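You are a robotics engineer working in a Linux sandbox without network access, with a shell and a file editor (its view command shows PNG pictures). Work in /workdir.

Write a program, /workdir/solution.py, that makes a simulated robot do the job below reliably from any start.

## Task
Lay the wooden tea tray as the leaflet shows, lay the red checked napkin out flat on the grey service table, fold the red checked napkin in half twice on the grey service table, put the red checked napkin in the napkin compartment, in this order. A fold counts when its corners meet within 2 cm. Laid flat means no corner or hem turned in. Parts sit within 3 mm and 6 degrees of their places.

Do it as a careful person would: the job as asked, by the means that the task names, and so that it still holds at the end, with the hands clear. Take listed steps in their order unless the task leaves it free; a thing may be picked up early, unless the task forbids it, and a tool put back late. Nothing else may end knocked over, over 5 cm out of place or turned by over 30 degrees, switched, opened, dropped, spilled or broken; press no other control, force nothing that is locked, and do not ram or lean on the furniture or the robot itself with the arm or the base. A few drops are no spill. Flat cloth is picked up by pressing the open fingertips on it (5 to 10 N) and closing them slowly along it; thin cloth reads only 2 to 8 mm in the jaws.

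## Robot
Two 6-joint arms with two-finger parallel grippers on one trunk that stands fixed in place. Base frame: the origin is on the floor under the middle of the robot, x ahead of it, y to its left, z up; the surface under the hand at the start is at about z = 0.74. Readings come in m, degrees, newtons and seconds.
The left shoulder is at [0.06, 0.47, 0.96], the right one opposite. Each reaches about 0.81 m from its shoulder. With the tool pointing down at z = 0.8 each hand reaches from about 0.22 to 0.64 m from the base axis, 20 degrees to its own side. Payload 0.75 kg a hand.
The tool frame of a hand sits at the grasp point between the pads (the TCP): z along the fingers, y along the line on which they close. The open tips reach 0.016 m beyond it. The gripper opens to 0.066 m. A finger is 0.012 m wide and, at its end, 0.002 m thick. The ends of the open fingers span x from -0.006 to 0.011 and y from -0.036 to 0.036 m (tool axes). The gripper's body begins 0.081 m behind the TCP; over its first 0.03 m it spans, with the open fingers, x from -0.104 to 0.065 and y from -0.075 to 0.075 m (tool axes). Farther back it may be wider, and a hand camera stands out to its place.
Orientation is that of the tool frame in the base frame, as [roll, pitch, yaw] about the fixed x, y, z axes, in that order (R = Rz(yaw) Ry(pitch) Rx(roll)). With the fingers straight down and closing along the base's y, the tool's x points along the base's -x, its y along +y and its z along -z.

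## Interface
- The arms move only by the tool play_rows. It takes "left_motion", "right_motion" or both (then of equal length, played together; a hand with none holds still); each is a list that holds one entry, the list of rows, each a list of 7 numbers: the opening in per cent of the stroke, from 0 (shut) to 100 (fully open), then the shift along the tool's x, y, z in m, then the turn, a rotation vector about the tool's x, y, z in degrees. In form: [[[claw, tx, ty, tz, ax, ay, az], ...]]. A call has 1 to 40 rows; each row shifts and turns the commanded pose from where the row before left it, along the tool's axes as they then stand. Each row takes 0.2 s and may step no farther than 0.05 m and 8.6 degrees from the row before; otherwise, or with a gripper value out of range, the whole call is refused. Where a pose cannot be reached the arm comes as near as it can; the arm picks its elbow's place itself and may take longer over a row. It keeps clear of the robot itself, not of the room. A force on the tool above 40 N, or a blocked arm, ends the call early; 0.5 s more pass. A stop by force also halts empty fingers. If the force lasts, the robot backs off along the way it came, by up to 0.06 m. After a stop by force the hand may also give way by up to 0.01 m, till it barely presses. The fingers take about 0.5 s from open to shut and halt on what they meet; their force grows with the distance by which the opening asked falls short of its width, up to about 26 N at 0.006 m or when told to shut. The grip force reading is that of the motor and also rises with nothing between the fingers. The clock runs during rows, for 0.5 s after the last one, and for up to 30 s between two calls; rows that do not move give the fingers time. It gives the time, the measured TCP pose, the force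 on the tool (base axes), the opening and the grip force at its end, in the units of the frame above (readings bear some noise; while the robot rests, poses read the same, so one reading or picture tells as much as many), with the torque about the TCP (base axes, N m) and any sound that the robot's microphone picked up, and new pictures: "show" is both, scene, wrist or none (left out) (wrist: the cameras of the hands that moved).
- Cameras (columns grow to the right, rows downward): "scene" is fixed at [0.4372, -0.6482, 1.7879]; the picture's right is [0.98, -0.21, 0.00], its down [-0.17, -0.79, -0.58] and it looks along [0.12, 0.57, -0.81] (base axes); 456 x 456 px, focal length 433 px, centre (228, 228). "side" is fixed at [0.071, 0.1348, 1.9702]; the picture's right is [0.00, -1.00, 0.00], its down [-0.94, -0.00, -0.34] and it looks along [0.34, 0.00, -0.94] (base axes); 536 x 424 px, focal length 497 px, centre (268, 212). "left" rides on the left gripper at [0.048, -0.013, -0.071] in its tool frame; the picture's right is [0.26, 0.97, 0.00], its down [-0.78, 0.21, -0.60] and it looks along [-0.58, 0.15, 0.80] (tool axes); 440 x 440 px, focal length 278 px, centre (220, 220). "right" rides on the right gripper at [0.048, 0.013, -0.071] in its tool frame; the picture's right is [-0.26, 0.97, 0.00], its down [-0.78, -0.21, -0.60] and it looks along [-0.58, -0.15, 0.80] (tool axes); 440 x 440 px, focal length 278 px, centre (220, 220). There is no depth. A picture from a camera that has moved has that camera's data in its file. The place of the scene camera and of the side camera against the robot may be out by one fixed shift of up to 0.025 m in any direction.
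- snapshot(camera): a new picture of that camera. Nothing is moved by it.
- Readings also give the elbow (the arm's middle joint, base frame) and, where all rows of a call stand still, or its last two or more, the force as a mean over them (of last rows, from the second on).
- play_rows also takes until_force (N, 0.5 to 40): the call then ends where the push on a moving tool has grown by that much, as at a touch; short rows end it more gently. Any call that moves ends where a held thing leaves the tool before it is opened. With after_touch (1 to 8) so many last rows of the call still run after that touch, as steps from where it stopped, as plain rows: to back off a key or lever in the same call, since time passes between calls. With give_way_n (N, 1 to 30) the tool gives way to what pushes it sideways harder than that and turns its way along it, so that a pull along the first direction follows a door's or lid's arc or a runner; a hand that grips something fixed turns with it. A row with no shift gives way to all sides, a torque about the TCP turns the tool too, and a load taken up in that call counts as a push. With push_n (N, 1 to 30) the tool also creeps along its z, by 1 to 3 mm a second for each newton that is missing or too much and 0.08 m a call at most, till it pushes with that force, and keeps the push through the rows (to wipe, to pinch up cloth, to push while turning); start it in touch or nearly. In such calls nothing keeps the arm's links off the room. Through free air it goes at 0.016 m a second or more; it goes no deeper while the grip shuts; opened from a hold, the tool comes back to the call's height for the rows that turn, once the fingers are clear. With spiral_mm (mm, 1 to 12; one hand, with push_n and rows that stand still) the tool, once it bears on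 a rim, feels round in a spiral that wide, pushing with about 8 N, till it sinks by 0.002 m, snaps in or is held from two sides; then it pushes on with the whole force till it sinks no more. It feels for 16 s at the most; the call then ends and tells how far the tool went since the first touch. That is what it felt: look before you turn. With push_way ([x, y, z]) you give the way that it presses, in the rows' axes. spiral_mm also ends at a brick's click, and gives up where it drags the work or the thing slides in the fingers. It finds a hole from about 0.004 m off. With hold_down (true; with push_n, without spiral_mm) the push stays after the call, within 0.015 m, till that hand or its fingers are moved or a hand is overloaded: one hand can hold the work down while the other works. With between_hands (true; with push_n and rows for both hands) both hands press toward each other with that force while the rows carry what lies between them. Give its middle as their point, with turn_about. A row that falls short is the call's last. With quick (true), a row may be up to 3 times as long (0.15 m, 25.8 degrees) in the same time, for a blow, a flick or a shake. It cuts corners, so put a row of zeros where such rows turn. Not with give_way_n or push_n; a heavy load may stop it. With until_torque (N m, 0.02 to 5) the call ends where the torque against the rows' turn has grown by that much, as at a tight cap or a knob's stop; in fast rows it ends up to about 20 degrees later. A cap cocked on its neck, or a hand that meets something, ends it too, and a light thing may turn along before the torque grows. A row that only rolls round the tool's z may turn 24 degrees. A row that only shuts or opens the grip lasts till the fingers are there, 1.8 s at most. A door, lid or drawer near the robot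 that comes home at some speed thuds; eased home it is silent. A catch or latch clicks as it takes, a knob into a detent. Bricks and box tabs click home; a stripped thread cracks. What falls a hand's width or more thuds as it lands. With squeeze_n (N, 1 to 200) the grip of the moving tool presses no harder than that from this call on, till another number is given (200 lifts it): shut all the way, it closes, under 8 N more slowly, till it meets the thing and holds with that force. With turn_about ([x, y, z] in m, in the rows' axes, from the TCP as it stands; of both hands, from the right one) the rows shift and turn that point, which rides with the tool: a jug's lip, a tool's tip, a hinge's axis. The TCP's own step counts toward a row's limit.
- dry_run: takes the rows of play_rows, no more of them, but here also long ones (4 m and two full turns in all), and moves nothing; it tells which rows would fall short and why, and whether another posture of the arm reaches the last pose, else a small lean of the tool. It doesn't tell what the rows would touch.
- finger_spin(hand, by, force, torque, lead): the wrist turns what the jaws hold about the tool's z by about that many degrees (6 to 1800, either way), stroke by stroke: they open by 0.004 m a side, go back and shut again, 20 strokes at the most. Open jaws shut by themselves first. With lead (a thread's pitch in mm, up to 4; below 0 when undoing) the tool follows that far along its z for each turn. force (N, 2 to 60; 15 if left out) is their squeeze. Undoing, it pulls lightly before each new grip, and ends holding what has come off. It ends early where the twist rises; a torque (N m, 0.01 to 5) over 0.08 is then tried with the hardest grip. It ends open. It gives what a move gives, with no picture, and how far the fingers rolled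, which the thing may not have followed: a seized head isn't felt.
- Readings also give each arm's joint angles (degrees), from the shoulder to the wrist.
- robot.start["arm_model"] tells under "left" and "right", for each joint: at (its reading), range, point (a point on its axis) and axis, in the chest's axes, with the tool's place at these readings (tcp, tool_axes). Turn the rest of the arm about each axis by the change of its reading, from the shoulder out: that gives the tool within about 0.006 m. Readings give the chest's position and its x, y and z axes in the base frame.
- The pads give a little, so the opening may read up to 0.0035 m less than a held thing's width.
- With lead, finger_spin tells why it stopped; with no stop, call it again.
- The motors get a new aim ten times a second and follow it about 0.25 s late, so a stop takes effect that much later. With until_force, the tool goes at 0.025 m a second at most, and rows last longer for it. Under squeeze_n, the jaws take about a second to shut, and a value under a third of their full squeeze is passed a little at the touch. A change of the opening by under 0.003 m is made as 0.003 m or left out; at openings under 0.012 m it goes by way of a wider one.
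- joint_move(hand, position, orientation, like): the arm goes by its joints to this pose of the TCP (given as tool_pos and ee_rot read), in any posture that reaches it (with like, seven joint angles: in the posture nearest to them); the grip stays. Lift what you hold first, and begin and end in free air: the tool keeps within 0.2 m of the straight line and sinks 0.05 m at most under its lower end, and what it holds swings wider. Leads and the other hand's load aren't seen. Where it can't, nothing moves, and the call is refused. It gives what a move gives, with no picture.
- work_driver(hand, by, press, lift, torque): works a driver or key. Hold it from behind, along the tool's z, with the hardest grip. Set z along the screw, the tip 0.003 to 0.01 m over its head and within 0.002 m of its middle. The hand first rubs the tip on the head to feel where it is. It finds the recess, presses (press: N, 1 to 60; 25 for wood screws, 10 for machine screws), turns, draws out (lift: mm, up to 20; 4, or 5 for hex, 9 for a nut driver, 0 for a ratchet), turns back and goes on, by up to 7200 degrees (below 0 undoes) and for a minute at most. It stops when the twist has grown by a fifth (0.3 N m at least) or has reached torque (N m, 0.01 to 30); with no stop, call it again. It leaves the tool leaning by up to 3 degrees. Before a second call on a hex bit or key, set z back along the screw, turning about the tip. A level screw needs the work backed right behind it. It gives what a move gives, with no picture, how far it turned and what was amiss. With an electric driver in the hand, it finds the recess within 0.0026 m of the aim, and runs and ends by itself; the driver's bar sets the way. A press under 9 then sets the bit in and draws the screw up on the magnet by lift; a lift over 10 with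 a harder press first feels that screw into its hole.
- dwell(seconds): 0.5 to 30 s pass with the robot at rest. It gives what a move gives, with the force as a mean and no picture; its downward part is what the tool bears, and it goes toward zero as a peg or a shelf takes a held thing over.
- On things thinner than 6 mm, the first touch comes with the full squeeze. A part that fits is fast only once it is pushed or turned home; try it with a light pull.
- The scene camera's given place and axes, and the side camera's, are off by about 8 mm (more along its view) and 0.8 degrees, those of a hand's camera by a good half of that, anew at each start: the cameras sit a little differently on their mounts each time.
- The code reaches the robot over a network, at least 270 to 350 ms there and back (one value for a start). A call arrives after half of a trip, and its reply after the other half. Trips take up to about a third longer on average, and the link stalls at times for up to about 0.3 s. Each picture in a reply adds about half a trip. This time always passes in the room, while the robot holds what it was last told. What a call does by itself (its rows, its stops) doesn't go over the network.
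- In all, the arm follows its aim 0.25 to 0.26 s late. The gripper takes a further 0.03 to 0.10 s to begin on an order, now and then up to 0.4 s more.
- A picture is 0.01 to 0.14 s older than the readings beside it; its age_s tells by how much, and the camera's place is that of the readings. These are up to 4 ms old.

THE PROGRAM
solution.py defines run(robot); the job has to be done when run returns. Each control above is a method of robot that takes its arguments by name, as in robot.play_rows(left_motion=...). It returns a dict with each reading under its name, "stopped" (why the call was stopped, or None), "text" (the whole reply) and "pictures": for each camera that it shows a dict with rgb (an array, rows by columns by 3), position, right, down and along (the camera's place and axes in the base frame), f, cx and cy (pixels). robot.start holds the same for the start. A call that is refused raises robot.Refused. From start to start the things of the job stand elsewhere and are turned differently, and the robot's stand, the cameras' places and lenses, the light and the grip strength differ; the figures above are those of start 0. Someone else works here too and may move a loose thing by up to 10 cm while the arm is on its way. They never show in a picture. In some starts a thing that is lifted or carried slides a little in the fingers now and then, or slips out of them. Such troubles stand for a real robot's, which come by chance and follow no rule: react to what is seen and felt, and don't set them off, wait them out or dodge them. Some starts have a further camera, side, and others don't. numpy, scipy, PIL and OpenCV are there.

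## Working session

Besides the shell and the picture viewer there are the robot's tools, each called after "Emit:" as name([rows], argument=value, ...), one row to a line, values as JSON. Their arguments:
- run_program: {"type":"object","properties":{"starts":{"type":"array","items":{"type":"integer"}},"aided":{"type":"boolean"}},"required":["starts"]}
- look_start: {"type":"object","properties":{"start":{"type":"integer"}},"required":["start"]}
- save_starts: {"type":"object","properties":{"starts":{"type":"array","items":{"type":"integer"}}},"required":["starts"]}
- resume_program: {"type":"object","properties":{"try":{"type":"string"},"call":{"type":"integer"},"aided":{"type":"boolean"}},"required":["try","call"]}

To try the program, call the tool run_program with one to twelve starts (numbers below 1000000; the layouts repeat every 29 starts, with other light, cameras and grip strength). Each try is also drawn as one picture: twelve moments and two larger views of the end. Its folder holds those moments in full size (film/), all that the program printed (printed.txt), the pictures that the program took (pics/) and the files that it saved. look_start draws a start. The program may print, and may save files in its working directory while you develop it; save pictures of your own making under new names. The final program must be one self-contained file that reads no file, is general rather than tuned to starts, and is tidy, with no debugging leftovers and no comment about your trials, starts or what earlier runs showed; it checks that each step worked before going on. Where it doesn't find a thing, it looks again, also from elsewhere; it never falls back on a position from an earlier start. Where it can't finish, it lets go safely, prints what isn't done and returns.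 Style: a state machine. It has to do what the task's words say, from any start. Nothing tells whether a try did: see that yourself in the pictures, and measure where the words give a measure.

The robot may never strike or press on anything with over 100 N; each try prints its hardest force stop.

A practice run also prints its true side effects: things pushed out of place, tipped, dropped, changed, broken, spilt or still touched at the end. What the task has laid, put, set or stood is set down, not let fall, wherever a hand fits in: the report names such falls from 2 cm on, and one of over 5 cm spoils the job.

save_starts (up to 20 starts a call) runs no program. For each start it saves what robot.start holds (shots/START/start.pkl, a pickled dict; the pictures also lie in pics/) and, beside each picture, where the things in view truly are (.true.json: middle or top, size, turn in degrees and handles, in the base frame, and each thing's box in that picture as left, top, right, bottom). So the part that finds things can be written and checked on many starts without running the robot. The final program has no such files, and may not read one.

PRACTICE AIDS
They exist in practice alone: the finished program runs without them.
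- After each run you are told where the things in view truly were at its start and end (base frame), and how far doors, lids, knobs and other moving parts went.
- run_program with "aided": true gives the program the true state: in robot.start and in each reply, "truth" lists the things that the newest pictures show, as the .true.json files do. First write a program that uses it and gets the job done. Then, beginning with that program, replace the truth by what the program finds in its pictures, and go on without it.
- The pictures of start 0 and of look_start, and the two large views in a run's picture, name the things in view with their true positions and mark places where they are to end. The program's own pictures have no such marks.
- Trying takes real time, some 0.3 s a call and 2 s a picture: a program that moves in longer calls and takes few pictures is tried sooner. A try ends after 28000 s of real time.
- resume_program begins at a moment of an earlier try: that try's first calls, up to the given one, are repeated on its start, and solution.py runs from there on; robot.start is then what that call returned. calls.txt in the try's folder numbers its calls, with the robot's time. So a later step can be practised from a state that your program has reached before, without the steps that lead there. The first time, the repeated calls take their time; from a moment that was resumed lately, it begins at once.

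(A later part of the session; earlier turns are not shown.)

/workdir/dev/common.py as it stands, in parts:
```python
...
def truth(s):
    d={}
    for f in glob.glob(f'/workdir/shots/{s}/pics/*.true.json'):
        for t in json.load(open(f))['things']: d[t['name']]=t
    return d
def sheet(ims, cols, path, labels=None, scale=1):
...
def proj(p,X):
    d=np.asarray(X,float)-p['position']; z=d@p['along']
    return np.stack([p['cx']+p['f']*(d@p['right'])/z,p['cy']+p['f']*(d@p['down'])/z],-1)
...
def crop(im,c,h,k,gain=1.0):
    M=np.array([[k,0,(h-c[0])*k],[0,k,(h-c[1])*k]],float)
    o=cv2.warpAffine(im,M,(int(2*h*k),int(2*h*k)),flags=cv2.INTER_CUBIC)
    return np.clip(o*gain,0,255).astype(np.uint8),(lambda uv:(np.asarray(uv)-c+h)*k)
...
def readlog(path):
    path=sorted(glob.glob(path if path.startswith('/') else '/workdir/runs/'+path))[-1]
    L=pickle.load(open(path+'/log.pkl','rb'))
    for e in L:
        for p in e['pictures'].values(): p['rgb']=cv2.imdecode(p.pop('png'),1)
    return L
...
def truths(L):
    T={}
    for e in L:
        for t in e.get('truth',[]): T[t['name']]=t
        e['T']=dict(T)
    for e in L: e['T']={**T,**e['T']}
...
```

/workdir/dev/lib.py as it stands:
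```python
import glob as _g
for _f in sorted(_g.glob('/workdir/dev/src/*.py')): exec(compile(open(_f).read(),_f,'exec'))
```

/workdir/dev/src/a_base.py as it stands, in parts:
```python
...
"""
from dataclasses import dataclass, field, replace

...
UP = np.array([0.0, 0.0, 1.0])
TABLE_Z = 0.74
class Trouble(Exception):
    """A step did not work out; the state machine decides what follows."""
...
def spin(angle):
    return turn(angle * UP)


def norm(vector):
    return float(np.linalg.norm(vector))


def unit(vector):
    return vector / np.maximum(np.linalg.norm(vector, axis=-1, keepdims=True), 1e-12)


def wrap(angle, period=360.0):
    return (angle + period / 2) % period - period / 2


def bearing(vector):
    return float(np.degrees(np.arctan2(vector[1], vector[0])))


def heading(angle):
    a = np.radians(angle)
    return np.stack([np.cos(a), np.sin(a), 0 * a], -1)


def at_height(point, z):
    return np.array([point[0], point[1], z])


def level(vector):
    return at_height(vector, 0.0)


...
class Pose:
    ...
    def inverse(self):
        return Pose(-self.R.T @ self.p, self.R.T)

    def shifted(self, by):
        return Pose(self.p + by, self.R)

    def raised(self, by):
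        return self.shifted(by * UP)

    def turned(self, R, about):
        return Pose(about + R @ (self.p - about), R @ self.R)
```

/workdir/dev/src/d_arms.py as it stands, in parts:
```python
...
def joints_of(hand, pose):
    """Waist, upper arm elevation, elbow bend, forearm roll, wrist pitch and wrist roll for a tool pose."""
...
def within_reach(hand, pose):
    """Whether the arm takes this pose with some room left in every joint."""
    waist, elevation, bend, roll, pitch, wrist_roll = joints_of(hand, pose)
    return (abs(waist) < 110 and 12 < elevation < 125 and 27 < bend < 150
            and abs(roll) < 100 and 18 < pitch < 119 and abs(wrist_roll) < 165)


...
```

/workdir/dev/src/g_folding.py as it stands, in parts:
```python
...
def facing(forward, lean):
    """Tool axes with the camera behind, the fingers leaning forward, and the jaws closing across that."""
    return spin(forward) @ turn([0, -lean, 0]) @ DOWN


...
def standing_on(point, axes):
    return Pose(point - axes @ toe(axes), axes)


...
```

View /workdir/view/a.png

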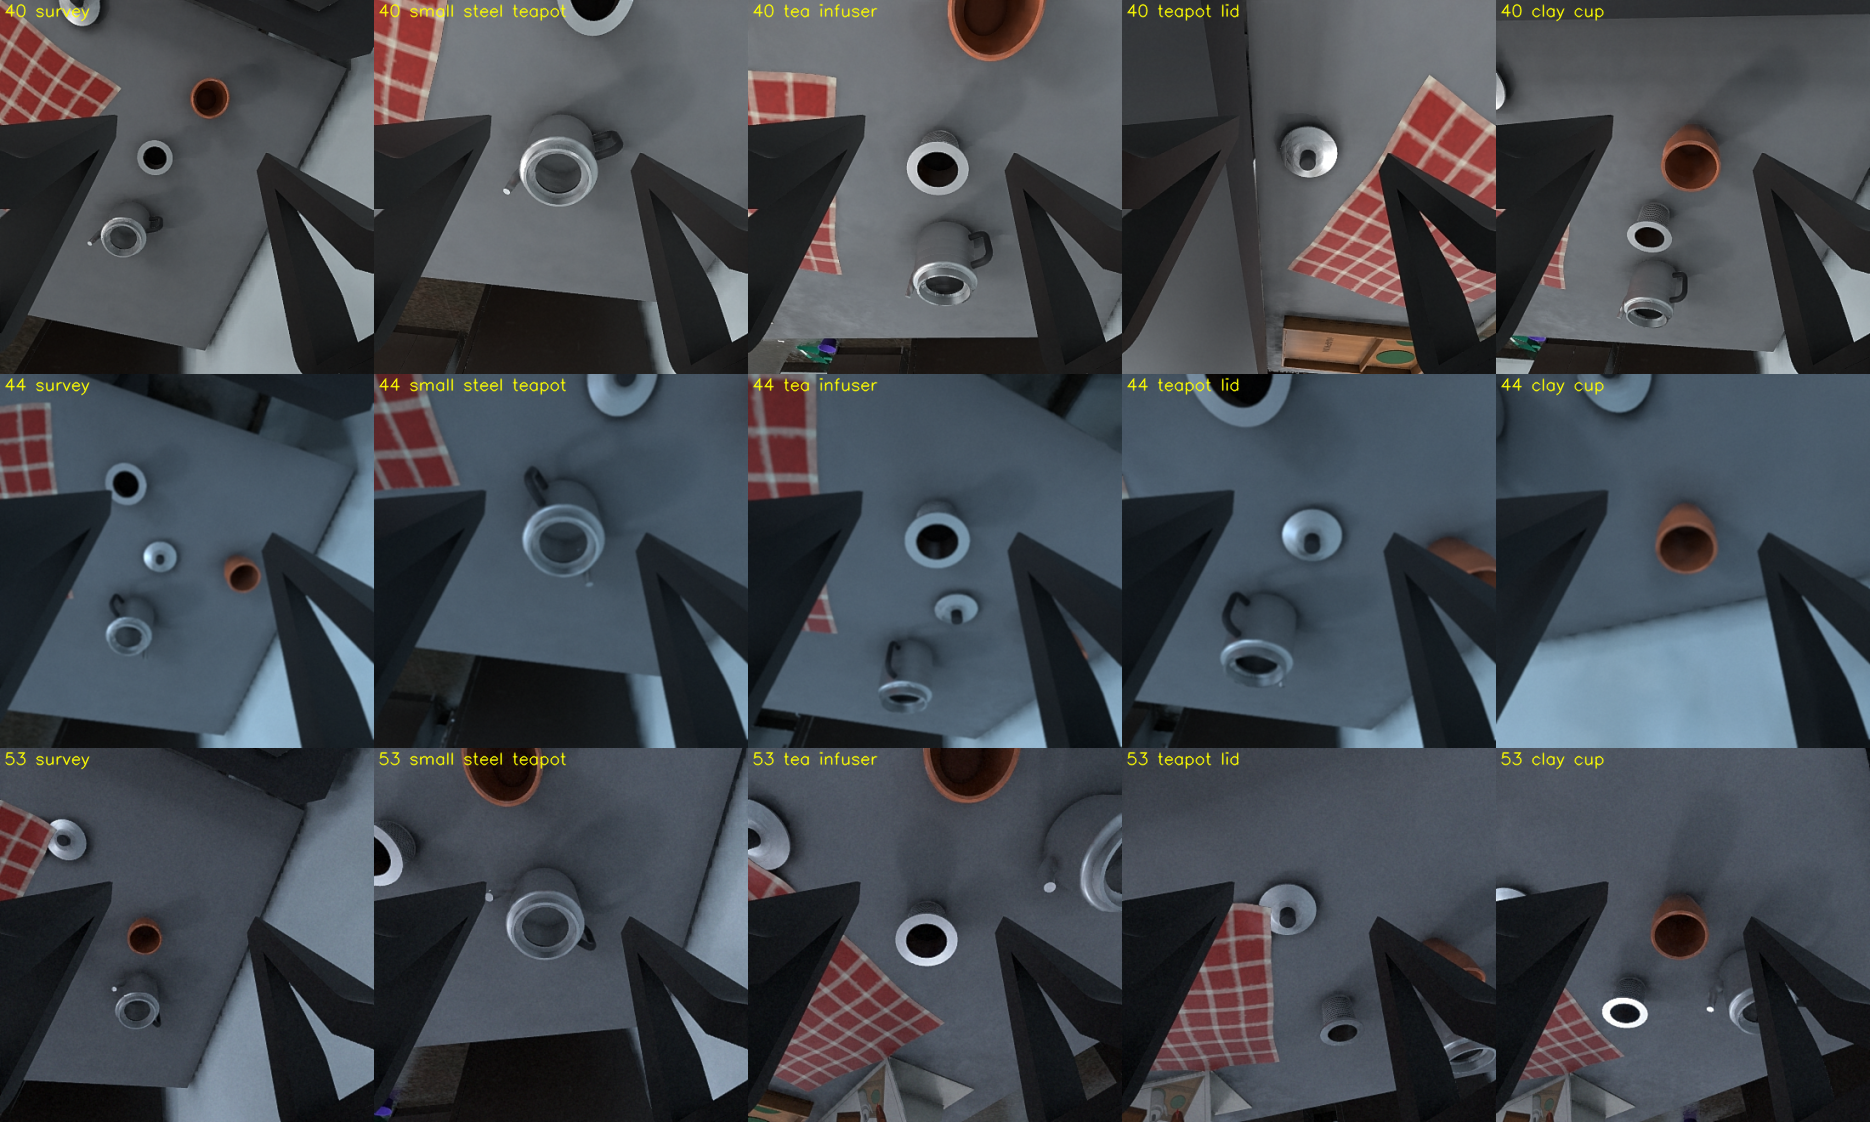

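```bash
cd /workdir/dev; python3 -c "
from common import *
ims=[];lab=[]
for s in (40,41,47,49,55,61):
    L=readlog(f'006_start{s}'); truths(L)
    es=[e for e in L if 'left' in e['pictures'] and e['tag']=='small steel teapot'][1:]+[e for e in L if 'left' in e['pictures'] and e['tag']=='tea infuser'][:1]
    for e in es:
        p=e['pictures']['left']; c=np.array(e['T']['small steel teapot']['centre']); u=proj(p,c); d=np.linalg.norm(p['position']-c); h=p['f']*.085/d
        im=crop(p['rgb'],u,h,150/h)[0]; im=np.clip(im*(110/im.mean()),0,255).astype(np.uint8); ims.append(im); lab.append(f'{s}')
sheet(ims,6,'/workdir/view/a.png',lab)
"
```

```text
<string>:9: RuntimeWarning: divide by zero encountered in scalar divide
<string>:9: RuntimeWarning: invalid value encountered in multiply
<string>:9: RuntimeWarning: invalid value encountered in cast
```

View /workdir/view/a.png

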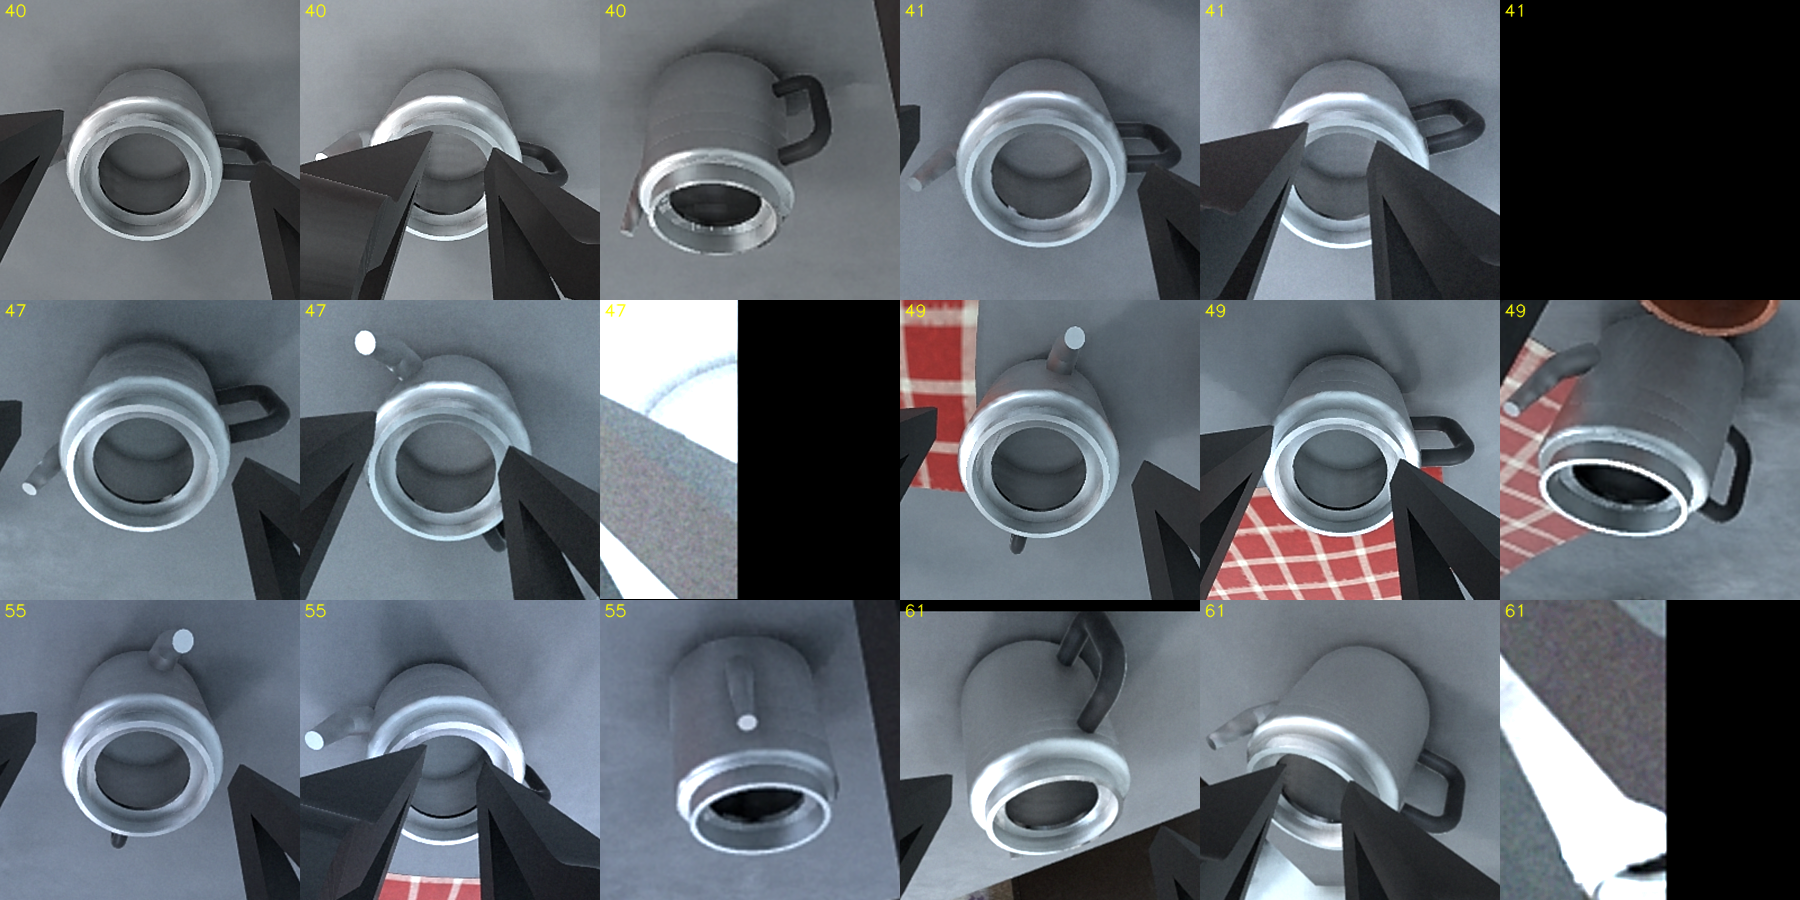

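```bash
cd /workdir/dev; cat > src/h_parts.py <<'EOF'


# ---------------------------------------------------------------- the tea things

@dataclass(frozen=True, eq=False)
class Part:
    """A round tea thing in its own frame: the origin under its middle, the pot's handle along x."""
    name: str
    height: float
    radius: float           # with all that stands out from it
    grip_height: float      # of the finger ends
    grip_aside: float       # from its axis, along the line on which the jaws close
    width: float            # between the jaws
    opening: float          # of the jaws on their way to it
    place: np.ndarray       # in the tray's frame


POT = Part("teapot", 0.08, 0.071, 0.0735, 0.0318, 0.0025, 0.02, LARGE_MAT)
INFUSER = Part("infuser", 0.048, 0.029, 0.042, 0.0, 0.058, FULL_OPENING, LARGE_MAT + 0.026 * UP)
LID = Part("lid", 0.03, 0.029, 0.015, 0.0, 0.015, 0.036, LARGE_MAT + 0.074 * UP)
CUP = Part("cup", 0.062, 0.029, 0.042, 0.0, 0.056, FULL_OPENING, SMALL_MAT)
PARTS = (POT, INFUSER, LID, CUP)
HANDLE_BEARING = -90.0      # on the tray; the spout then points at the small mat
EOF
cat > src/i_handling.py <<'EOF'


# ---------------------------------------------------------------- planning grips and ways

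HAND_BALLS = np.array([[0, y, -0.095, 0.024] for y in (-0.052, -0.026, 0, 0.026, 0.052)]
                      + [[-0.045, 0, -0.105, 0.025], [-0.078, 0, -0.1, 0.03], [0.048, 0, -0.078, 0.022],
                         [0, 0, -0.135, 0.035], [0, 0, -0.17, 0.03], [0, 0, -0.2, 0.035]])
FINGER_BALLS = np.array([[0.003, 0.003, 0.008, 0.008], [0, 0.008, -0.012, 0.014], [-0.002, 0.013, -0.04, 0.022]])
PLATFORM_FRONT, PLATFORM_TOP = 0.178, 0.83


def hand_balls(pose, opening):
    """Centres and radii of balls that cover a hand."""
    finger = FINGER_BALLS + [0, opening / 2, 0, 0]
    balls = np.concatenate([HAND_BALLS, finger, finger * [1, -1, 1, 1]])
    return pose(balls[:, :3]), balls[:, 3]


def rise_needed(centres, radii, obstacles, margin=0.012):
    """How far balls have to be lifted to clear the robot's platform and the standing parts."""
    foot = centres[..., 2] - radii
    rise = np.where(centres[..., 0] - radii < PLATFORM_FRONT + margin / 2, PLATFORM_TOP + margin - foot, 0.0)
    for part, pose in obstacles.items():
        near = np.linalg.norm((centres - pose.p)[..., :2], axis=-1) < radii + part.radius + margin
        rise = np.maximum(rise, near * (pose.p[2] + part.height + margin - foot))
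    return np.maximum(rise.max(-1), 0.0)


def grip_pose(part, foot, forward, lean, side=1):
    point = foot + part.grip_height * UP + side * part.grip_aside * heading(forward + 90)
    axes = facing(forward, lean)
    return standing_on(point, axes) if part.grip_aside else Pose(point - axes @ TIP, axes)


def awkwardness(hand, pose, opening, obstacles):
    """A cost for having the hand at a pose and above it; infinite where it can't be there."""
    if not (within_reach(hand, pose) and within_reach(hand, pose.raised(0.055))):
        return np.inf
    joints, (centres, radii) = joints_of(hand, pose), hand_balls(pose, opening)
    outward = np.max(np.abs(centres[:, 1]) + radii) - max(0.6, abs(pose.p[1]) + 0.03)
    return (abs(joints[5]) / 90 + abs(joints[3]) / 30 + max(45 - joints[2], 0) / 10 + 100 * max(outward, 0)
            + 400 * rise_needed(centres, radii, obstacles, 0.008))


def plan_grip(hand, part, source, goal, obstacles, keep_turn):
    """The tool's poses for taking a part at one pose and setting it down, upright, at another."""
    best = (np.inf, None, None)
    change = bearing(goal.R[:, 0]) - bearing(source.R[:, 0])
    for lean in range(0, 46, 5):
        if lean / 6 > best[0]:
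            break
        for side in (1, -1) if part.grip_aside else (1,):
            forwards = range(-180, 180, 10)
            takes = {f: grip_pose(part, source.p, f, lean, side) for f in forwards}
            puts = {f: grip_pose(part, goal.p, f + change * keep_turn, lean, side) for f in forwards}
            taking = {f: awkwardness(hand, takes[f], part.opening, obstacles) for f in forwards}
            putting = {f: awkwardness(hand, puts[f], part.opening, obstacles) for f in forwards}
            for first in forwards:
                last = first if keep_turn else min(putting, key=putting.get)
                cost = lean / 6 + taking[first] + putting[last]
                if cost < best[0]:
                    best = cost, takes[first], puts[last]
    if best[1] is None:
        raise Trouble(f"the {hand} hand can't take the {part.name} there")
    return best[1:]


def low_route(hand, part, held, start, end, obstacles, floor):
    """Poses that carry a part upright from start to end, round the other parts and no higher than need be."""
    turning = wrap(bearing(end.R[:, 1]) - bearing(start.R[:, 1]))
    natural = joints_of(hand, end)[[0, 5]] - joints_of(hand, start)[[0, 5]]
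    turning += 360 * np.round((natural[0] - natural[1] - turning) / 360)
    first, last, shares = (start @ held).p, (end @ held).p, np.linspace(0, 1, 25)
    across, best = unit(np.cross(UP, last - first)), (np.inf, None)
    for early, late in product((0, 0.06, -0.06, 0.12, -0.12, 0.2, -0.2), repeat=2):
        bow = 3 * shares * (1 - shares) * (early * (1 - shares) + late * shares)
        feet = level(first) + shares[:, None] * level(last - first) + bow[:, None] * across + TABLE_Z * UP
        poses = [start.turned(spin(share * turning), first).shifted(foot - first) for share, foot in zip(shares, feet)]
        rises = []
        for pose, foot in zip(poses, feet):
            centres, radii = hand_balls(pose, part.width)
            rises.append(max(rise_needed(centres, radii, obstacles), floor(foot),
                             rise_needed(foot[None] + part.radius * UP, np.array([part.radius]), obstacles)))
        gaps = np.linalg.norm(feet[:, None] - feet, axis=-1)
        rises = np.max(ndimage.maximum_filter1d(rises, 3) - 1.5 * gaps, 1)
        route = [pose.raised(rise) for pose, rise in zip(poses, rises)]
        cost = np.trace(gaps, 1) + 8 * rises.max() + 4 * rises.mean()
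        if cost < best[0]:
            cost += 0.2 * sum(not within_reach(hand, pose) for pose in route) + 10 * max(np.abs(feet[1:-1, 1]).max() - 0.55, 0)
            best = min(best, (cost, route), key=lambda option: option[0])
    return best[1]
EOF
sed -i 's/^from dataclasses import dataclass, field, replace/from dataclasses import dataclass, field, replace\nfrom itertools import product/' src/a_base.py
python3 - <<'EOF'
from lib import *
from common import truth
import time
NAMES={POT:'small steel teapot',INFUSER:'tea infuser',LID:'teapot lid',CUP:'clay cup'}
# roll sign check
a=joints_of('left',Pose(np.array([.4,.47,.8]),facing(0,0))); b=joints_of('left',Pose(np.array([.4,.47,.8]),facing(30,0))); print(a,b)
for k in range(29):
    T=truth(k); 
    if any(n not in T for n in NAMES.values()) or 'wooden tea tray' not in T: print(k,'missing'); continue
    tray=Pose(at_height(T['wooden tea tray']['centre'],TABLE_Z))
    W={p:Pose(at_height(T[n]['centre'],TABLE_Z),spin(T[n]['yaw'])) for p,n in NAMES.items()}
    s='%2d'%k; t0=time.time()
    for p in PARTS:
        src=W.pop(p); relay=Pose(np.array([.35,0.02,.741]),spin(-50))
        try:
            g,h=plan_grip('left',p,src,relay,W,False); held=g.inverse()@src
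            r=low_route('left',p,held,g,h,W,lambda f:.015); relay=h@held
            goal=tray@Pose(p.place,spin(-90))
            g2,h2=plan_grip('right',p,relay,goal,W,p is POT)
            j=joints_of('left',g); j2=joints_of('right',g2); j3=joints_of('right',h2)
            s+=' | l%2.0f r%4.0f up%3.0f un%d ; l%2.0f r%4.0f,%4.0f'%(np.degrees(np.arccos(-g.R[2,2])),j[5],1000*(max(q.p[2] for q in r)-g.p[2]),sum(not within_reach('left',q) for q in r),np.degrees(np.arccos(-g2.R[2,2])),j2[5],j3[5])
        except Trouble as e: s+=' | '+str(e)
    print(s,'%.1fs'%(time.time()-t0))
EOF
```

```text
[  0.      61.4954 111.2007   0.      40.2947   0.    ] [  0.      61.4954 111.2007   0.      40.2947 -30.    ]
 0 | l 0 r  39 up 60 un0 ; l 0 r  37,-105 | l 0 r  -1 up 15 un0 ; l 0 r  -1,   0 | l 0 r  -1 up 15 un0 ; l 0 r  -1,   0 | l 0 r  -0 up 15 un0 ; l 5 r  -1,   1 0.5s
 1 | l 0 r  -3 up 42 un0 ; l 0 r  37, -83 | l 0 r  -1 up 15 un0 ; l 0 r  -1,  -5 | l 0 r   0 up 15 un0 ; l 0 r  -1,  -5 | l 0 r  -3 up 15 un0 ; l 0 r  -1,  -4 0.4s
 2 | l 0 r  -2 up 15 un0 ; l 0 r  37,-112 | l 0 r   2 up 15 un0 ; l 0 r  -1,  -3 | l 0 r   2 up 15 un0 ; l 0 r  -1,  -3 | l 0 r  -3 up 15 un0 ; l 0 r  -1,  -1 0.4s
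 3 | l35 r -15 up 15 un0 ; l 0 r -90,   9 | l 0 r   2 up 15 un0 ; l 0 r  -1,   4 | l 0 r   2 up 15 un0 ; l 0 r  -1,   4 | l 0 r  -5 up 15 un0 ; l 5 r  -1,   4 0.6s
 4 | l25 r   8 up 15 un0 ; l 0 r  37,-136 | l 0 r   4 up 15 un0 ; l 0 r  -1,  -3 | l 0 r   3 up 15 un0 ; l 0 r  -1,  -3 | l 0 r   1 up 15 un0 ; l 0 r  -1,  -1 0.6s
 5 | l 0 r  -1 up 42 un0 ; l 0 r  37,-115 | l 0 r  -4 up 15 un0 ; l 0 r  -1,   0 | l15 r   1 up 15 un0 ; l 0 r  -1,   0 | l 0 r  -5 up 15 un0 ; l 5 r  -1,   1 0.5s
 6 | l 0 r  42 up 15 un0 ; l 0 r  37, -30 | l 0 r   2 up 15 un0 ; l 0 r  -1,   0 | l 0 r   4 up 15 un0 ; l 0 r  -1,   0 | l 0 r   2 up 15 un0 ; l 5 r  -1,   1 0.4s
 7 | l 0 r  -2 up 15 un0 ; l 0 r  37, -20 | l 0 r   5 up 15 un0 ; l 0 r  -1,  -3 | l 0 r   0 up 15 un0 ; l 0 r  -1,  -3 | l25 r   2 up 15 un0 ; l 0 r  -1,  -1 0.4s
 8 | l 0 r   3 up 15 un0 ; l 0 r -28,   3 | l 0 r   1 up 15 un0 ; l 0 r  -1,  -3 | l 0 r  -5 up 15 un0 ; l 0 r  -1,  -3 | l 0 r  -3 up 15 un0 ; l 0 r  -1,  -1 0.4s
 9 | l 0 r   4 up 15 un0 ; l 0 r  37, -94 | l 0 r  -4 up 15 un0 ; l 0 r  -1,   0 | l 0 r  -1 up 15 un0 ; l 0 r  -1,   0 | l 0 r  -1 up 15 un0 ; l 5 r  -1,   1 0.5s
10 | l25 r   9 up 15 un0 ; l 0 r -38,  -1 | l 0 r  -2 up 15 un0 ; l 0 r  -1,  -3 | l 0 r   5 up 15 un0 ; l 0 r  -1,  -3 | l 0 r  -5 up 15 un0 ; l 0 r  -1,  -1 0.5s
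11 | l 0 r   4 up 15 un0 ; l 0 r -38,  86 | l 0 r   5 up 15 un0 ; l 0 r  -1,  -3 | l 0 r  82 up 15 un0 ; l 0 r  -1,  -3 | l 0 r   0 up 15 un0 ; l 0 r  -1,  -1 0.4s
12 | l 0 r  -1 up 60 un0 ; l 0 r -38, 106 | l 0 r   3 up 15 un0 ; l 0 r  -1,   3 | l 0 r  -2 up 15 un0 ; l 0 r  -1,   3 | l 0 r  -4 up 15 un0 ; l 0 r  -1,   4 0.4s
13 | l 0 r  71 up 15 un0 ; l 0 r -38,  95 | l 0 r  -3 up 15 un0 ; l 0 r  -1,  -3 | l 0 r   0 up 15 un0 ; l 0 r  -1,  -3 | l 0 r   4 up 15 un0 ; l 0 r  -1,  -1 0.5s
14 | l 0 r   2 up 42 un0 ; l 0 r  37, -44 | l 0 r   1 up 15 un0 ; l 0 r  -1,   0 | l 0 r  -3 up 15 un0 ; l 0 r  -1,   0 | l 0 r   3 up 15 un0 ; l 5 r  -1,   1 0.4s
15 | l 0 r  -3 up 15 un0 ; l 0 r  37, -99 | l 0 r   3 up 15 un0 ; l 0 r  -1,   0 | l 0 r   1 up 15 un0 ; l 0 r  -1,   0 | l 0 r  61 up 15 un0 ; l 5 r  -1,   1 0.5s
16 | l 0 r   4 up 60 un0 ; l 0 r -28,  -7 | l 0 r   4 up 15 un0 ; l 0 r  -1,  -3 | l 0 r  16 up 15 un0 ; l 0 r  -1,  -3 | l 0 r   1 up 15 un0 ; l 0 r  -1,  -1 0.4s
17 | l 0 r  22 up 15 un0 ; l 0 r  37, -15 | l 0 r   0 up 15 un0 ; l 0 r  -1,   0 | l 0 r  -1 up 15 un0 ; l 0 r  -1,   0 | l 0 r  66 up 15 un0 ; l 5 r  -1,   1 0.5s
18 | l 0 r  -3 up 60 un0 ; l 0 r -38,  36 | l 0 r  -5 up 15 un0 ; l 0 r  -1,   0 | l 0 r  70 up 15 un0 ; l 0 r  -1,   0 | l 0 r  -4 up 15 un0 ; l 5 r  -1,   1 0.5s
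19 | l 0 r   5 up 15 un0 ; l 0 r -38,  77 | l 0 r  -3 up 15 un0 ; l 0 r  -1,  -5 | l 0 r   2 up 15 un0 ; l 0 r  -1,  -5 | l 0 r -21 up 15 un0 ; l 0 r  -1,  -4 0.4s
20 | l 0 r   4 up 15 un0 ; l 0 r -28,   4 | l 0 r   3 up 33 un0 ; l 0 r  -1,  -3 | l 0 r  -0 up 15 un0 ; l 0 r  -1,  -3 | l 0 r  -3 up 15 un0 ; l 0 r  -1,  -1 0.4s
21 | l 0 r   1 up 42 un0 ; l 0 r  26,  10 | l 0 r   2 up 15 un0 ; l 0 r  -1,   0 | l10 r   3 up 15 un0 ; l 0 r  -1,   0 | l 0 r   2 up 15 un0 ; l 5 r  -1,   1 0.4s
22 | l20 r   4 up 15 un0 ; l 0 r  37,  -0 | l 0 r  -2 up 15 un0 ; l 0 r  -1,   0 | l 0 r   2 up 15 un0 ; l 0 r  -1,   0 | l 0 r   2 up 15 un0 ; l 5 r  -1,   1 0.5s
23 | l 0 r  -5 up 15 un0 ; l 0 r  37, -88 | l 0 r  -5 up 15 un0 ; l 0 r  -1,  -3 | l 0 r  -5 up 15 un0 ; l 0 r  -1,  -3 | l 0 r  -0 up 15 un0 ; l 0 r  -1,  -1 0.4s
24 | l 0 r   4 up 60 un0 ; l 0 r -38,  14 | l 0 r  -2 up 15 un0 ; l 0 r  -1,  -3 | l 0 r   4 up 15 un0 ; l 0 r  -1,  -3 | l 0 r   3 up 15 un0 ; l 0 r  -1,  -1 0.4s
25 | l 0 r  13 up 15 un0 ; l 0 r -38,  38 | l 0 r   1 up 15 un0 ; l 0 r  -1,   0 | l 0 r  -2 up 15 un0 ; l 0 r  -1,   0 | l 0 r  64 up 15 un0 ; l 5 r  -1,   1 0.5s
26 missing
27 | l 0 r  75 up 74 un0 ; l 0 r  37, -64 | l 0 r  -3 up 15 un0 ; l 0 r  -1,   0 | l 0 r  -2 up 15 un0 ; l 0 r  -1,   0 | l 0 r   3 up 15 un0 ; l 5 r  -1,   1 0.5s
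28 | l 0 r   1 up 42 un0 ; l 0 r 100,  -8 | l15 r  -5 up 15 un0 ; l 0 r  -1,   4 | l 0 r  -0 up 15 un0 ; l 0 r  -1,   4 | l 0 r  -2 up 15 un0 ; l 5 r  -1,   4 0.5s
```

```bash
cd /workdir/runs; for r in 008 009 010 011 012 013; do d=$(ls -d ${r}_* | head -1); echo "=== $d $(wc -l < $d/solution.py)"; grep -n -i "sweep\|layer\|outer" $d/solution.py | cut -c1-220 | head -8; done; for s in 8 15 21 38; do echo "-- $s"; grep "^T" 015_start$s/out.txt | head -3; done
```

```text
=== 008_start15 18
=== 009_start15 39
=== 010_start15 37
=== 011_start15 39
30:    ok=s.sweep(P,way); s.snap('pinched3',('scene',))
=== 012_start15 60
51:    ok=s.sweep(P,way); s.snap('pinched3',('scene',))
=== 013_start15 49
16:    H['left'],R['left']=sweep(s,'left',far-.027*u+.014*t,-u,bu-90,15,1)
19:    H['right'],R['right']=sweep(s,'right',P,inw['right'],f,l,-1.5,via=np.array([-.03,-.03,0]))
41:    s.r.tag='sweep'; p,Rc=sweep(s,'right',P,-way,bearing(way)+90,5,-1.5 if kind=='d' else 2)
-- 8
T w35 drop1.0 push6 want0.009 E5,-1 nudge4 land 3.3 z4.2 roll 1.9 inner moved -1.6 w 2.9/2.3 z top 38 low 5 far [-7. -1.]
T w45 drop3.0 push8 want0.013 E2,3 nudge11 land 4.5 z4.0 roll 3.6 inner moved 5.1 w 10.4/10.3 z top 35 low 3 far [3. 3.]
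T w35 drop2.0 push12 want0.013 E6,6 nudge7 land 8.0 z4.5 roll 2.7 inner moved 2.0 w 11.2/10.9 z top 29 low 35 far [0. 0.]
-- 15
T w35 drop1.0 push12 want0.009 E3,2 nudge6 land 4.4 z4.4 roll 1.9 inner moved -0.6 w 3.2/1.9 z top 33 low 8 far [0. 0.]
T w45 drop1.5 push10 want0.009 E2,5 nudge7 land 7.0 z4.5 roll 1.8 inner moved -1.0 w 3.5/3.2 z top 39 low 36 far [1. 0.]
T w35 drop1.0 push6 want0.009 E-7,6 nudge16 land 5.5 z5.1 roll 1.4 inner moved -0.7 w 3.5/3.2 z top 32 low 25 far [0. 0.]
-- 21
T w35 drop2.0 push12 want0.013 E3,-0 nudge10 land 2.4 z-1.4 roll 3.5 inner moved 2.7 w 3.5/3.5 z top 38 low 39 far [1. 0.]
T w45 drop0.0 push22 wantNone E-1,1 nudge0 land 1.3 z-1.3 roll 0.2 inner moved 0.4 w 6.2/3.0 z top 14 low 15 far [0. 1.]
T w28 drop1.0 push10 want0.009 E-5,-1 nudge14 land 7.4 z-0.7 roll 1.8 inner moved -3.9 w 0.8/0.3 z top 4 low 2 far [0. 0.]
-- 38
T w45 drop3.0 push8 want0.013 E4,1 nudge9 land 4.1 z4.5 roll 3.7 inner moved 2.8 w 7.6/2.8 z top 41 low 26 far [-2.  0.]
T w35 drop1.5 push10 want0 E-5,1 nudge0 land 2.6 z5.3 roll 2.7 inner moved -1.4 w 3.1/3.0 z top 14 low 12 far [0. 0.]
T w35 drop0.3 push10 want0.013 E-5,1 nudge16 land 5.0 z4.6 roll 0.6 inner moved -1.0 w 3.2/1.0 z top 28 low 1 far [0. 0.]
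```

```bash
cd /workdir/runs; cat 013_start15/solution.py; for d in 013_start{8,9,15,21,38,44}; do echo "-- $d"; grep -v "^  \(down\|press\|level\)" $d/out.txt | cut -c1-200 | tail -12; done
```

```text
import sys; sys.path.insert(0,'/workdir/dev')
from harness import wrap as hwrap
from xq import *
def main(robot):
    s=X(robot); s.calib(); rig=s.rig; k=start_no()
    kind,pin={8:('x',25),9:('x',25),15:('x',33),17:('x',33),21:('y',25),25:('y',25),37:('y',33),38:('y',33),44:('d',32),46:('d',32),50:('d',42),54:('d',42)}[k]
    print(kind,pin); pin/=1000
    cl=fold1(s); C=s.C(); C[:,2]=TABLE_Z
    if MOCK: C=np.array([[.26,.2,.74],[.26,-.12,.74],[.26,-.12,.74],[.26,.2,.74]])
    src,dst=(C[[0,3]],C[[1,2]]) if kind=='d' else (C[[1,2]],C[[0,3]])
    t=unit(dst.mean(0)-src.mean(0)); u=np.cross(t,UP); u*=np.sign(u[0]); m=(src.mean(0)+dst.mean(0))/2
    inner=src[0]+t*max(0,(src[1]-src[0])@t)+u*max(0,(src[1]-src[0])@u)
    far=cl.corners[np.argsort(cl.corners@u)][2:]; far=at_height(far[np.argmin(far@t)],TABLE_Z)
    s.r.tag='pinch2'; bu=bearing(u); H={}; R={}; rig.go('right',PARKED['right'])
    inw={'left':-u,'right':{'x':u,'y':t,'d':heading(bu-27)}[kind]}
    H['left'],R['left']=sweep(s,'left',far-.027*u+.014*t,-u,bu-90,15,1)
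    P={'x':inner+pin*u+.01*t,'y':inner+pin*t+.01*u,'d':inner+pin*inw['right']+.002*t}[kind]
    f,l={'x':(bu+90,12),'y':(bu,30),'d':(bu+63,25)}[kind]
    H['right'],R['right']=sweep(s,'right',P,inw['right'],f,l,-1.5,via=np.array([-.03,-.03,0]))
    s.snap('pinched2',('scene',)); L=norm(mirror(H['right'],m,t)-H['right']); K=[]
    R1=dict(R)
    if kind=='d': R1={'left':facing(bu-90,30),'right':facing(bu+45,30)}
    else: R1['left']=facing(bu-90,15)
    for a,z in((.03,.02),(.15,.05),(.3,.09),(.5,.125),(.7,.08),(.85,.04),(1,.012)):
        k_={}
        for h in HANDS:
            p=H[h]+a*(mirror(H[h],m,t)-H[h])+z*UP; Rm=turn(a*turn_vector(R1[h]@R[h].T))@R[h]
            k_[h]=tilted(h,p,Rm,u if h=='left' or kind=='y' else None)
        K.append(k_)
    print('  clear',[round(1000*clearance(k_['left'],k_['right'])) for k_ in K],'end lean',[np.round(K[-1][h].R[:2,2],2) for h in HANDS])
    s.keys(K[:4],'F2 hang',step=.015,opening=0,rest=1); s.keys(K[4:],'F2 low',step=.015,rest=1); rig.settle(K[-1],within=.0015,tries=2); s.snap('F2 low',('scene',))
    s.r.note(tips={h:rig[h].pose(TIP) for h in HANDS},held=H,m=m,t=t,u=u)
    s.r.tag='F2 open'; w=.03
    out={'left':u,'right':-u if kind=='x' else t}
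    ax={h:K[-1][h].R[:,1]*np.sign(K[-1][h].R[:,1]@out[h]) for h in HANDS}; O={h:K[-1][h].shifted(level(ax[h])*w/2+max(0,abs(ax[h][2]))*w/2*UP) for h in HANDS}
    rig.follow({h:[O[h]] for h in HANDS},opening=w,rest=2,show=True); s.snap('F2 open',('scene',))
    rig.follow({h:[O[h].shifted(.025*t+.002*UP),O[h].shifted(.04*t+.025*UP),O[h].shifted(.02*t+.13*UP)] for h in HANDS},step=.012)
    c=m+.08*t+.08*u; cl=see(s,'F2 done',(c[0]+.02,np.clip(c[1],-.02,.1)))
    rig.go('left',PARKED['left']); box=s.tray(COMPARTMENT); pin=.025; side=.03 if kind=='d' else .01
    way=heading(cl.yaw-90); mid=cl.centre-side*heading(cl.yaw); P=mid+way*(cl.edge(mid,way,.015)[0]-pin-(.008 if kind=='d' else 0))
    s.r.tag='sweep'; p,Rc=sweep(s,'right',P,-way,bearing(way)+90,5,-1.5 if kind=='d' else 2)
    def one(p,z,b=0): return {'right':tip_pose(at_height(p,TABLE_Z+z),level_axes(b,5))}
    c=box-[side,0,0]; Y=np.array([0,1,0])
    s.keys([{'right':tip_pose(p+.025*UP,Rc)},one(c+.16*Y,.05),one(c+.07*Y,.05)],'C hang',cams=(),opening=0,step=.015)
    K=[one(c-.02*Y,.035),one(c-(.088-pin)*Y,.016)]; s.keys(K,'C low',rest=1,cams=())
    rig.grip(['right'],.025,2); rig.go('right',K[-1]['right'].shifted(-.008*Y).raised(.03),K[-1]['right'].raised(.12),step=.012)
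    s.r.tag='C done'; rig.go('right',viewpoint(rig['right'],box,.28,0,0),opening=FULL_OPENING,rest=1,show=True); s.snap('C done',())
    print('done')
run=hwrap(main)
-- 013_start8
  F2 low l z12.5 r0.1 w0.0 f17 F1 | r z13.3 r-5.2 w0.0 f17 F1 | 
F2 low [[0.265, 0.182], [0.289, -0.127], [0.279, -0.141], [0.275, 0.18]] top 0.755 open 0.51 d [310, 20, 321, 10, 323, 307]
F2 low [[0.266, 0.183], [0.289, -0.127], [0.279, -0.141], [0.275, 0.18]] top 0.755 open 0.51 d [311, 20, 321, 9, 324, 307]
F2 open [[0.266, 0.184], [0.289, -0.127], [0.279, -0.141], [0.275, 0.18]] top 0.755 open 0.51 d [312, 20, 321, 10, 325, 307]
F2 done [[0.266, 0.184], [0.289, -0.127], [0.279, -0.141], [0.275, 0.18]] top 0.755 open 0.51 d [312, 20, 321, 10, 325, 307]
  sweep right lean 5 clear 479 466 floor 68 land [1.3 0.2 4.8] shut [ 5.1 -5.2  4.2] w 0.0
  C hang r z27.2 r-0.7 w0.0 f17 F-1 | stopped in row 4 (right hand): the held thing left the tool; the comma
C hang [[0.263, 0.177], [0.296, -0.129], [0.282, -0.143], [0.273, 0.176]] top 0.755 open 0.52 d [308, 22, 319, 10, 321, 306]
  C low r z10.4 r-0.1 w0.0 f16 F2 | 
C low [[0.263, 0.177], [0.296, -0.129], [0.282, -0.143], [0.273, 0.176]] top 0.755 open 0.52 d [308, 22, 319, 10, 321, 306]
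C done [[0.263, 0.177], [0.296, -0.129], [0.282, -0.143], [0.273, 0.176]] top 0.755 open 0.52 d [308, 22, 319, 10, 321, 306]
done
-- 013_start9
  F2 low l z3.7 r-0.7 w0.0 f26 F1 | r z13.2 r-7.1 w0.0 f26 F1 | 
F2 low [[0.261, 0.202], [0.279, -0.119], [0.28, -0.123], [0.269, 0.198]] top 0.755 open 0.53 d [322, 6, 321, 9, 326, 317]
F2 low [[0.261, 0.202], [0.279, -0.119], [0.28, -0.123], [0.269, 0.198]] top 0.754 open 0.52 d [322, 6, 321, 9, 326, 317]
F2 open [[0.252, 0.2], [0.28, -0.12], [0.28, -0.124], [0.261, 0.196]] top 0.754 open 0.53 d [321, 6, 321, 10, 325, 317]
F2 done [[0.252, 0.2], [0.28, -0.12], [0.28, -0.124], [0.261, 0.196]] top 0.754 open 0.53 d [321, 6, 321, 10, 325, 317]
  sweep right lean 5 clear 460 448 floor 68 land [0.7 0.4 6.8] shut [ 10.  -10.5   7.9] w 0.0072
  C hang r z43.1 r-0.4 w6.8 f34 F-6 | 
C hang [[0.252, 0.2], [0.286, -0.119], [0.286, -0.119], [0.261, 0.196]] top 0.755 open 0.53 d [321, 6, 316, 10, 321, 316]
  C low r z19.2 r0.5 w6.8 f33 F-1 | 
C low [[0.252, 0.2], [0.286, -0.119], [0.286, -0.119], [0.261, 0.196]] top 0.755 open 0.53 d [321, 6, 316, 10, 321, 316]
C done [[0.252, 0.2], [0.286, -0.119], [0.286, -0.119], [0.261, 0.196]] top 0.755 open 0.53 d [321, 6, 316, 10, 321, 316]
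done
-- 013_start15
  F2 low l z14.9 r0.2 w2.6 f5 F1 | r z12.9 r-7.1 w1.9 f3 F2 | 
F2 low [[0.267, 0.186], [0.3, 0.159], [0.433, 0.084], [0.276, 0.184]] top 0.787 open 0.24 d [45, 153, 186, 9, 195, 37]
F2 low [[0.267, 0.185], [0.299, 0.157], [0.433, 0.085], [0.276, 0.184]] top 0.785 open 0.24 d [44, 153, 186, 9, 194, 38]
F2 open [[0.267, 0.185], [0.293, 0.162], [0.431, 0.085], [0.276, 0.184]] top 0.771 open 0.26 d [35, 158, 184, 9, 192, 28]
F2 done [[0.267, 0.185], [0.308, 0.164], [0.43, 0.089], [0.276, 0.184]] top 0.771 open 0.26 d [46, 143, 181, 9, 189, 38]
  sweep right lean 33 clear 298 281 floor 35 land [1.8 3.8 7.7] shut [  9.1 -17.3   7. ] w 0.0355
  C hang r z49.8 r-1.4 w2.9 f34 F-2 | 
C hang [[0.248, -0.121], [0.284, -0.137], [0.414, -0.199], [0.257, -0.122]] top 0.827 open 0.22 d [47, 146, 181, 9, 189, 40]
  C low r z18.0 r0.9 w2.9 f33 F7 | 
C low [[0.264, -0.243], [0.278, -0.257], [0.41, -0.327], [0.267, -0.245]] top 0.79 open 0.23 d [28, 150, 165, 10, 168, 20]
C done [[0.267, -0.243], [0.277, -0.257], [0.409, -0.34], [0.268, -0.246]] top 0.785 open 0.25 d [27, 156, 170, 10, 174, 18]
done
-- 013_start21
  F2 low l z14.1 r-0.2 w2.4 f4 F2 | r z14.7 r23.2 w0.0 f26 F2 | 
F2 low [[0.25, 0.176], [0.423, 0.051], [0.414, 0.047], [0.353, 0.173]] top 0.771 open 0.28 d [213, 10, 140, 103, 209, 141]
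F2 low [[0.249, 0.175], [0.425, 0.055], [0.416, 0.051], [0.352, 0.173]] top 0.768 open 0.28 d [213, 10, 138, 103, 208, 139]
F2 open [[0.245, 0.171], [0.427, 0.052], [0.419, 0.048], [0.352, 0.172]] top 0.766 open 0.28 d [217, 9, 141, 107, 213, 142]
F2 done [[0.239, 0.141], [0.438, 0.056], [0.43, 0.048], [0.346, 0.16]] top 0.773 open 0.29 d [216, 11, 140, 109, 212, 139]
  sweep right lean 14 clear 312 299 floor 59 land [-0.  -0.8  1.1] shut [  4.4 -15.5  -0.2] w 0.0173
  C hang r z47.6 r-0.5 w2.7 f33 F-1 | 
C hang [[0.218, -0.102], [0.411, -0.194], [0.406, -0.197], [0.316, -0.076]] top 0.817 open 0.26 d [224, 6, 165, 101, 221, 166]
  C low r z15.9 r0.3 w2.7 f33 F2 | 
C low [[0.231, -0.218], [0.41, -0.335], [0.406, -0.337], [0.27, -0.187]] top 0.783 open 0.28 d [214, 5, 203, 50, 212, 204]
C done [[0.233, -0.22], [0.411, -0.342], [0.405, -0.345], [0.27, -0.187]] top 0.782 open 0.29 d [218, 8, 208, 54, 215, 210]
done
-- 013_start38
  F2 low l z15.3 r0.5 w1.7 f34 F1 | r z14.4 r24.3 w0.0 f26 F2 | 
F2 low [[0.281, 0.197], [0.426, 0.091], [0.414, 0.072], [0.29, 0.193]] top 0.772 open 0.22 d [181, 23, 175, 10, 184, 171]
F2 low [[0.28, 0.197], [0.427, 0.094], [0.415, 0.075], [0.29, 0.193]] top 0.772 open 0.22 d [180, 23, 173, 11, 183, 170]
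F2 open [[0.281, 0.195], [0.427, 0.091], [0.415, 0.074], [0.29, 0.192]] top 0.771 open 0.23 d [180, 21, 173, 9, 182, 171]
F2 done [[0.273, 0.149], [0.439, 0.094], [0.432, 0.074], [0.281, 0.156]] top 0.774 open 0.23 d [176, 22, 173, 11, 177, 170]
  sweep right lean 15 clear 315 301 floor 58 land [0.3 0.6 6.6] shut [ 7.3 -6.9  5.6] w 0.0
  C hang r z48.1 r-0.7 w0.0 f25 F-3 | 
C hang [[0.275, 0.138], [0.443, 0.087], [0.438, 0.068], [0.282, 0.142]] top 0.774 open 0.23 d [176, 20, 173, 8, 178, 171]
  C low r z15.9 r0.4 w0.0 f26 F1 | 
C low [[0.275, 0.138], [0.443, 0.087], [0.438, 0.068], [0.282, 0.142]] top 0.774 open 0.23 d [176, 20, 173, 8, 178, 171]
C done [[0.275, 0.138], [0.443, 0.087], [0.438, 0.068], [0.282, 0.142]] top 0.774 open 0.23 d [176, 20, 173, 8, 178, 171]
done
-- 013_start44
  F2 low l z13.1 r-0.3 w2.2 f6 F2 | r z16.0 r-2.1 w1.8 f5 F2 | 
F2 low [[0.288, -0.119], [0.256, -0.098], [0.259, -0.109], [0.423, 0.017]] top 0.775 open 0.25 d [47, 11, 207, 193, 41, 203]
F2 low [[0.286, -0.123], [0.26, -0.096], [0.262, -0.107], [0.427, 0.019]] top 0.776 open 0.24 d [42, 11, 208, 201, 34, 203]
F2 open [[0.286, -0.066], [0.258, -0.096], [0.26, -0.107], [0.427, 0.026]] top 0.775 open 0.26 d [48, 11, 213, 170, 55, 208]
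F2 done [[0.274, -0.055], [0.251, -0.089], [0.252, -0.1], [0.431, 0.023]] top 0.773 open 0.26 d [41, 11, 217, 175, 50, 212]
  sweep right lean 5 clear 462 448 floor 66 land [1.7 3.5 4.1] shut [ 2.4 -3.1  4.9] w 0.0012
  C hang r z46.1 r-0.2 w0.8 f0 F-2 | 
C hang [[0.273, -0.053], [0.253, -0.091], [0.255, -0.102], [0.43, 0.025]] top 0.773 open 0.26 d [43, 11, 216, 175, 52, 212]
  C low r z16.1 r-0.1 w0.8 f0 F2 | 
C low [[0.273, -0.053], [0.253, -0.091], [0.255, -0.102], [0.43, 0.025]] top 0.773 open 0.26 d [43, 11, 216, 175, 52, 212]
C done [[0.273, -0.053], [0.253, -0.091], [0.255, -0.102], [0.43, 0.025]] top 0.773 open 0.26 d [43, 11, 216, 175, 52, 212]
done
```

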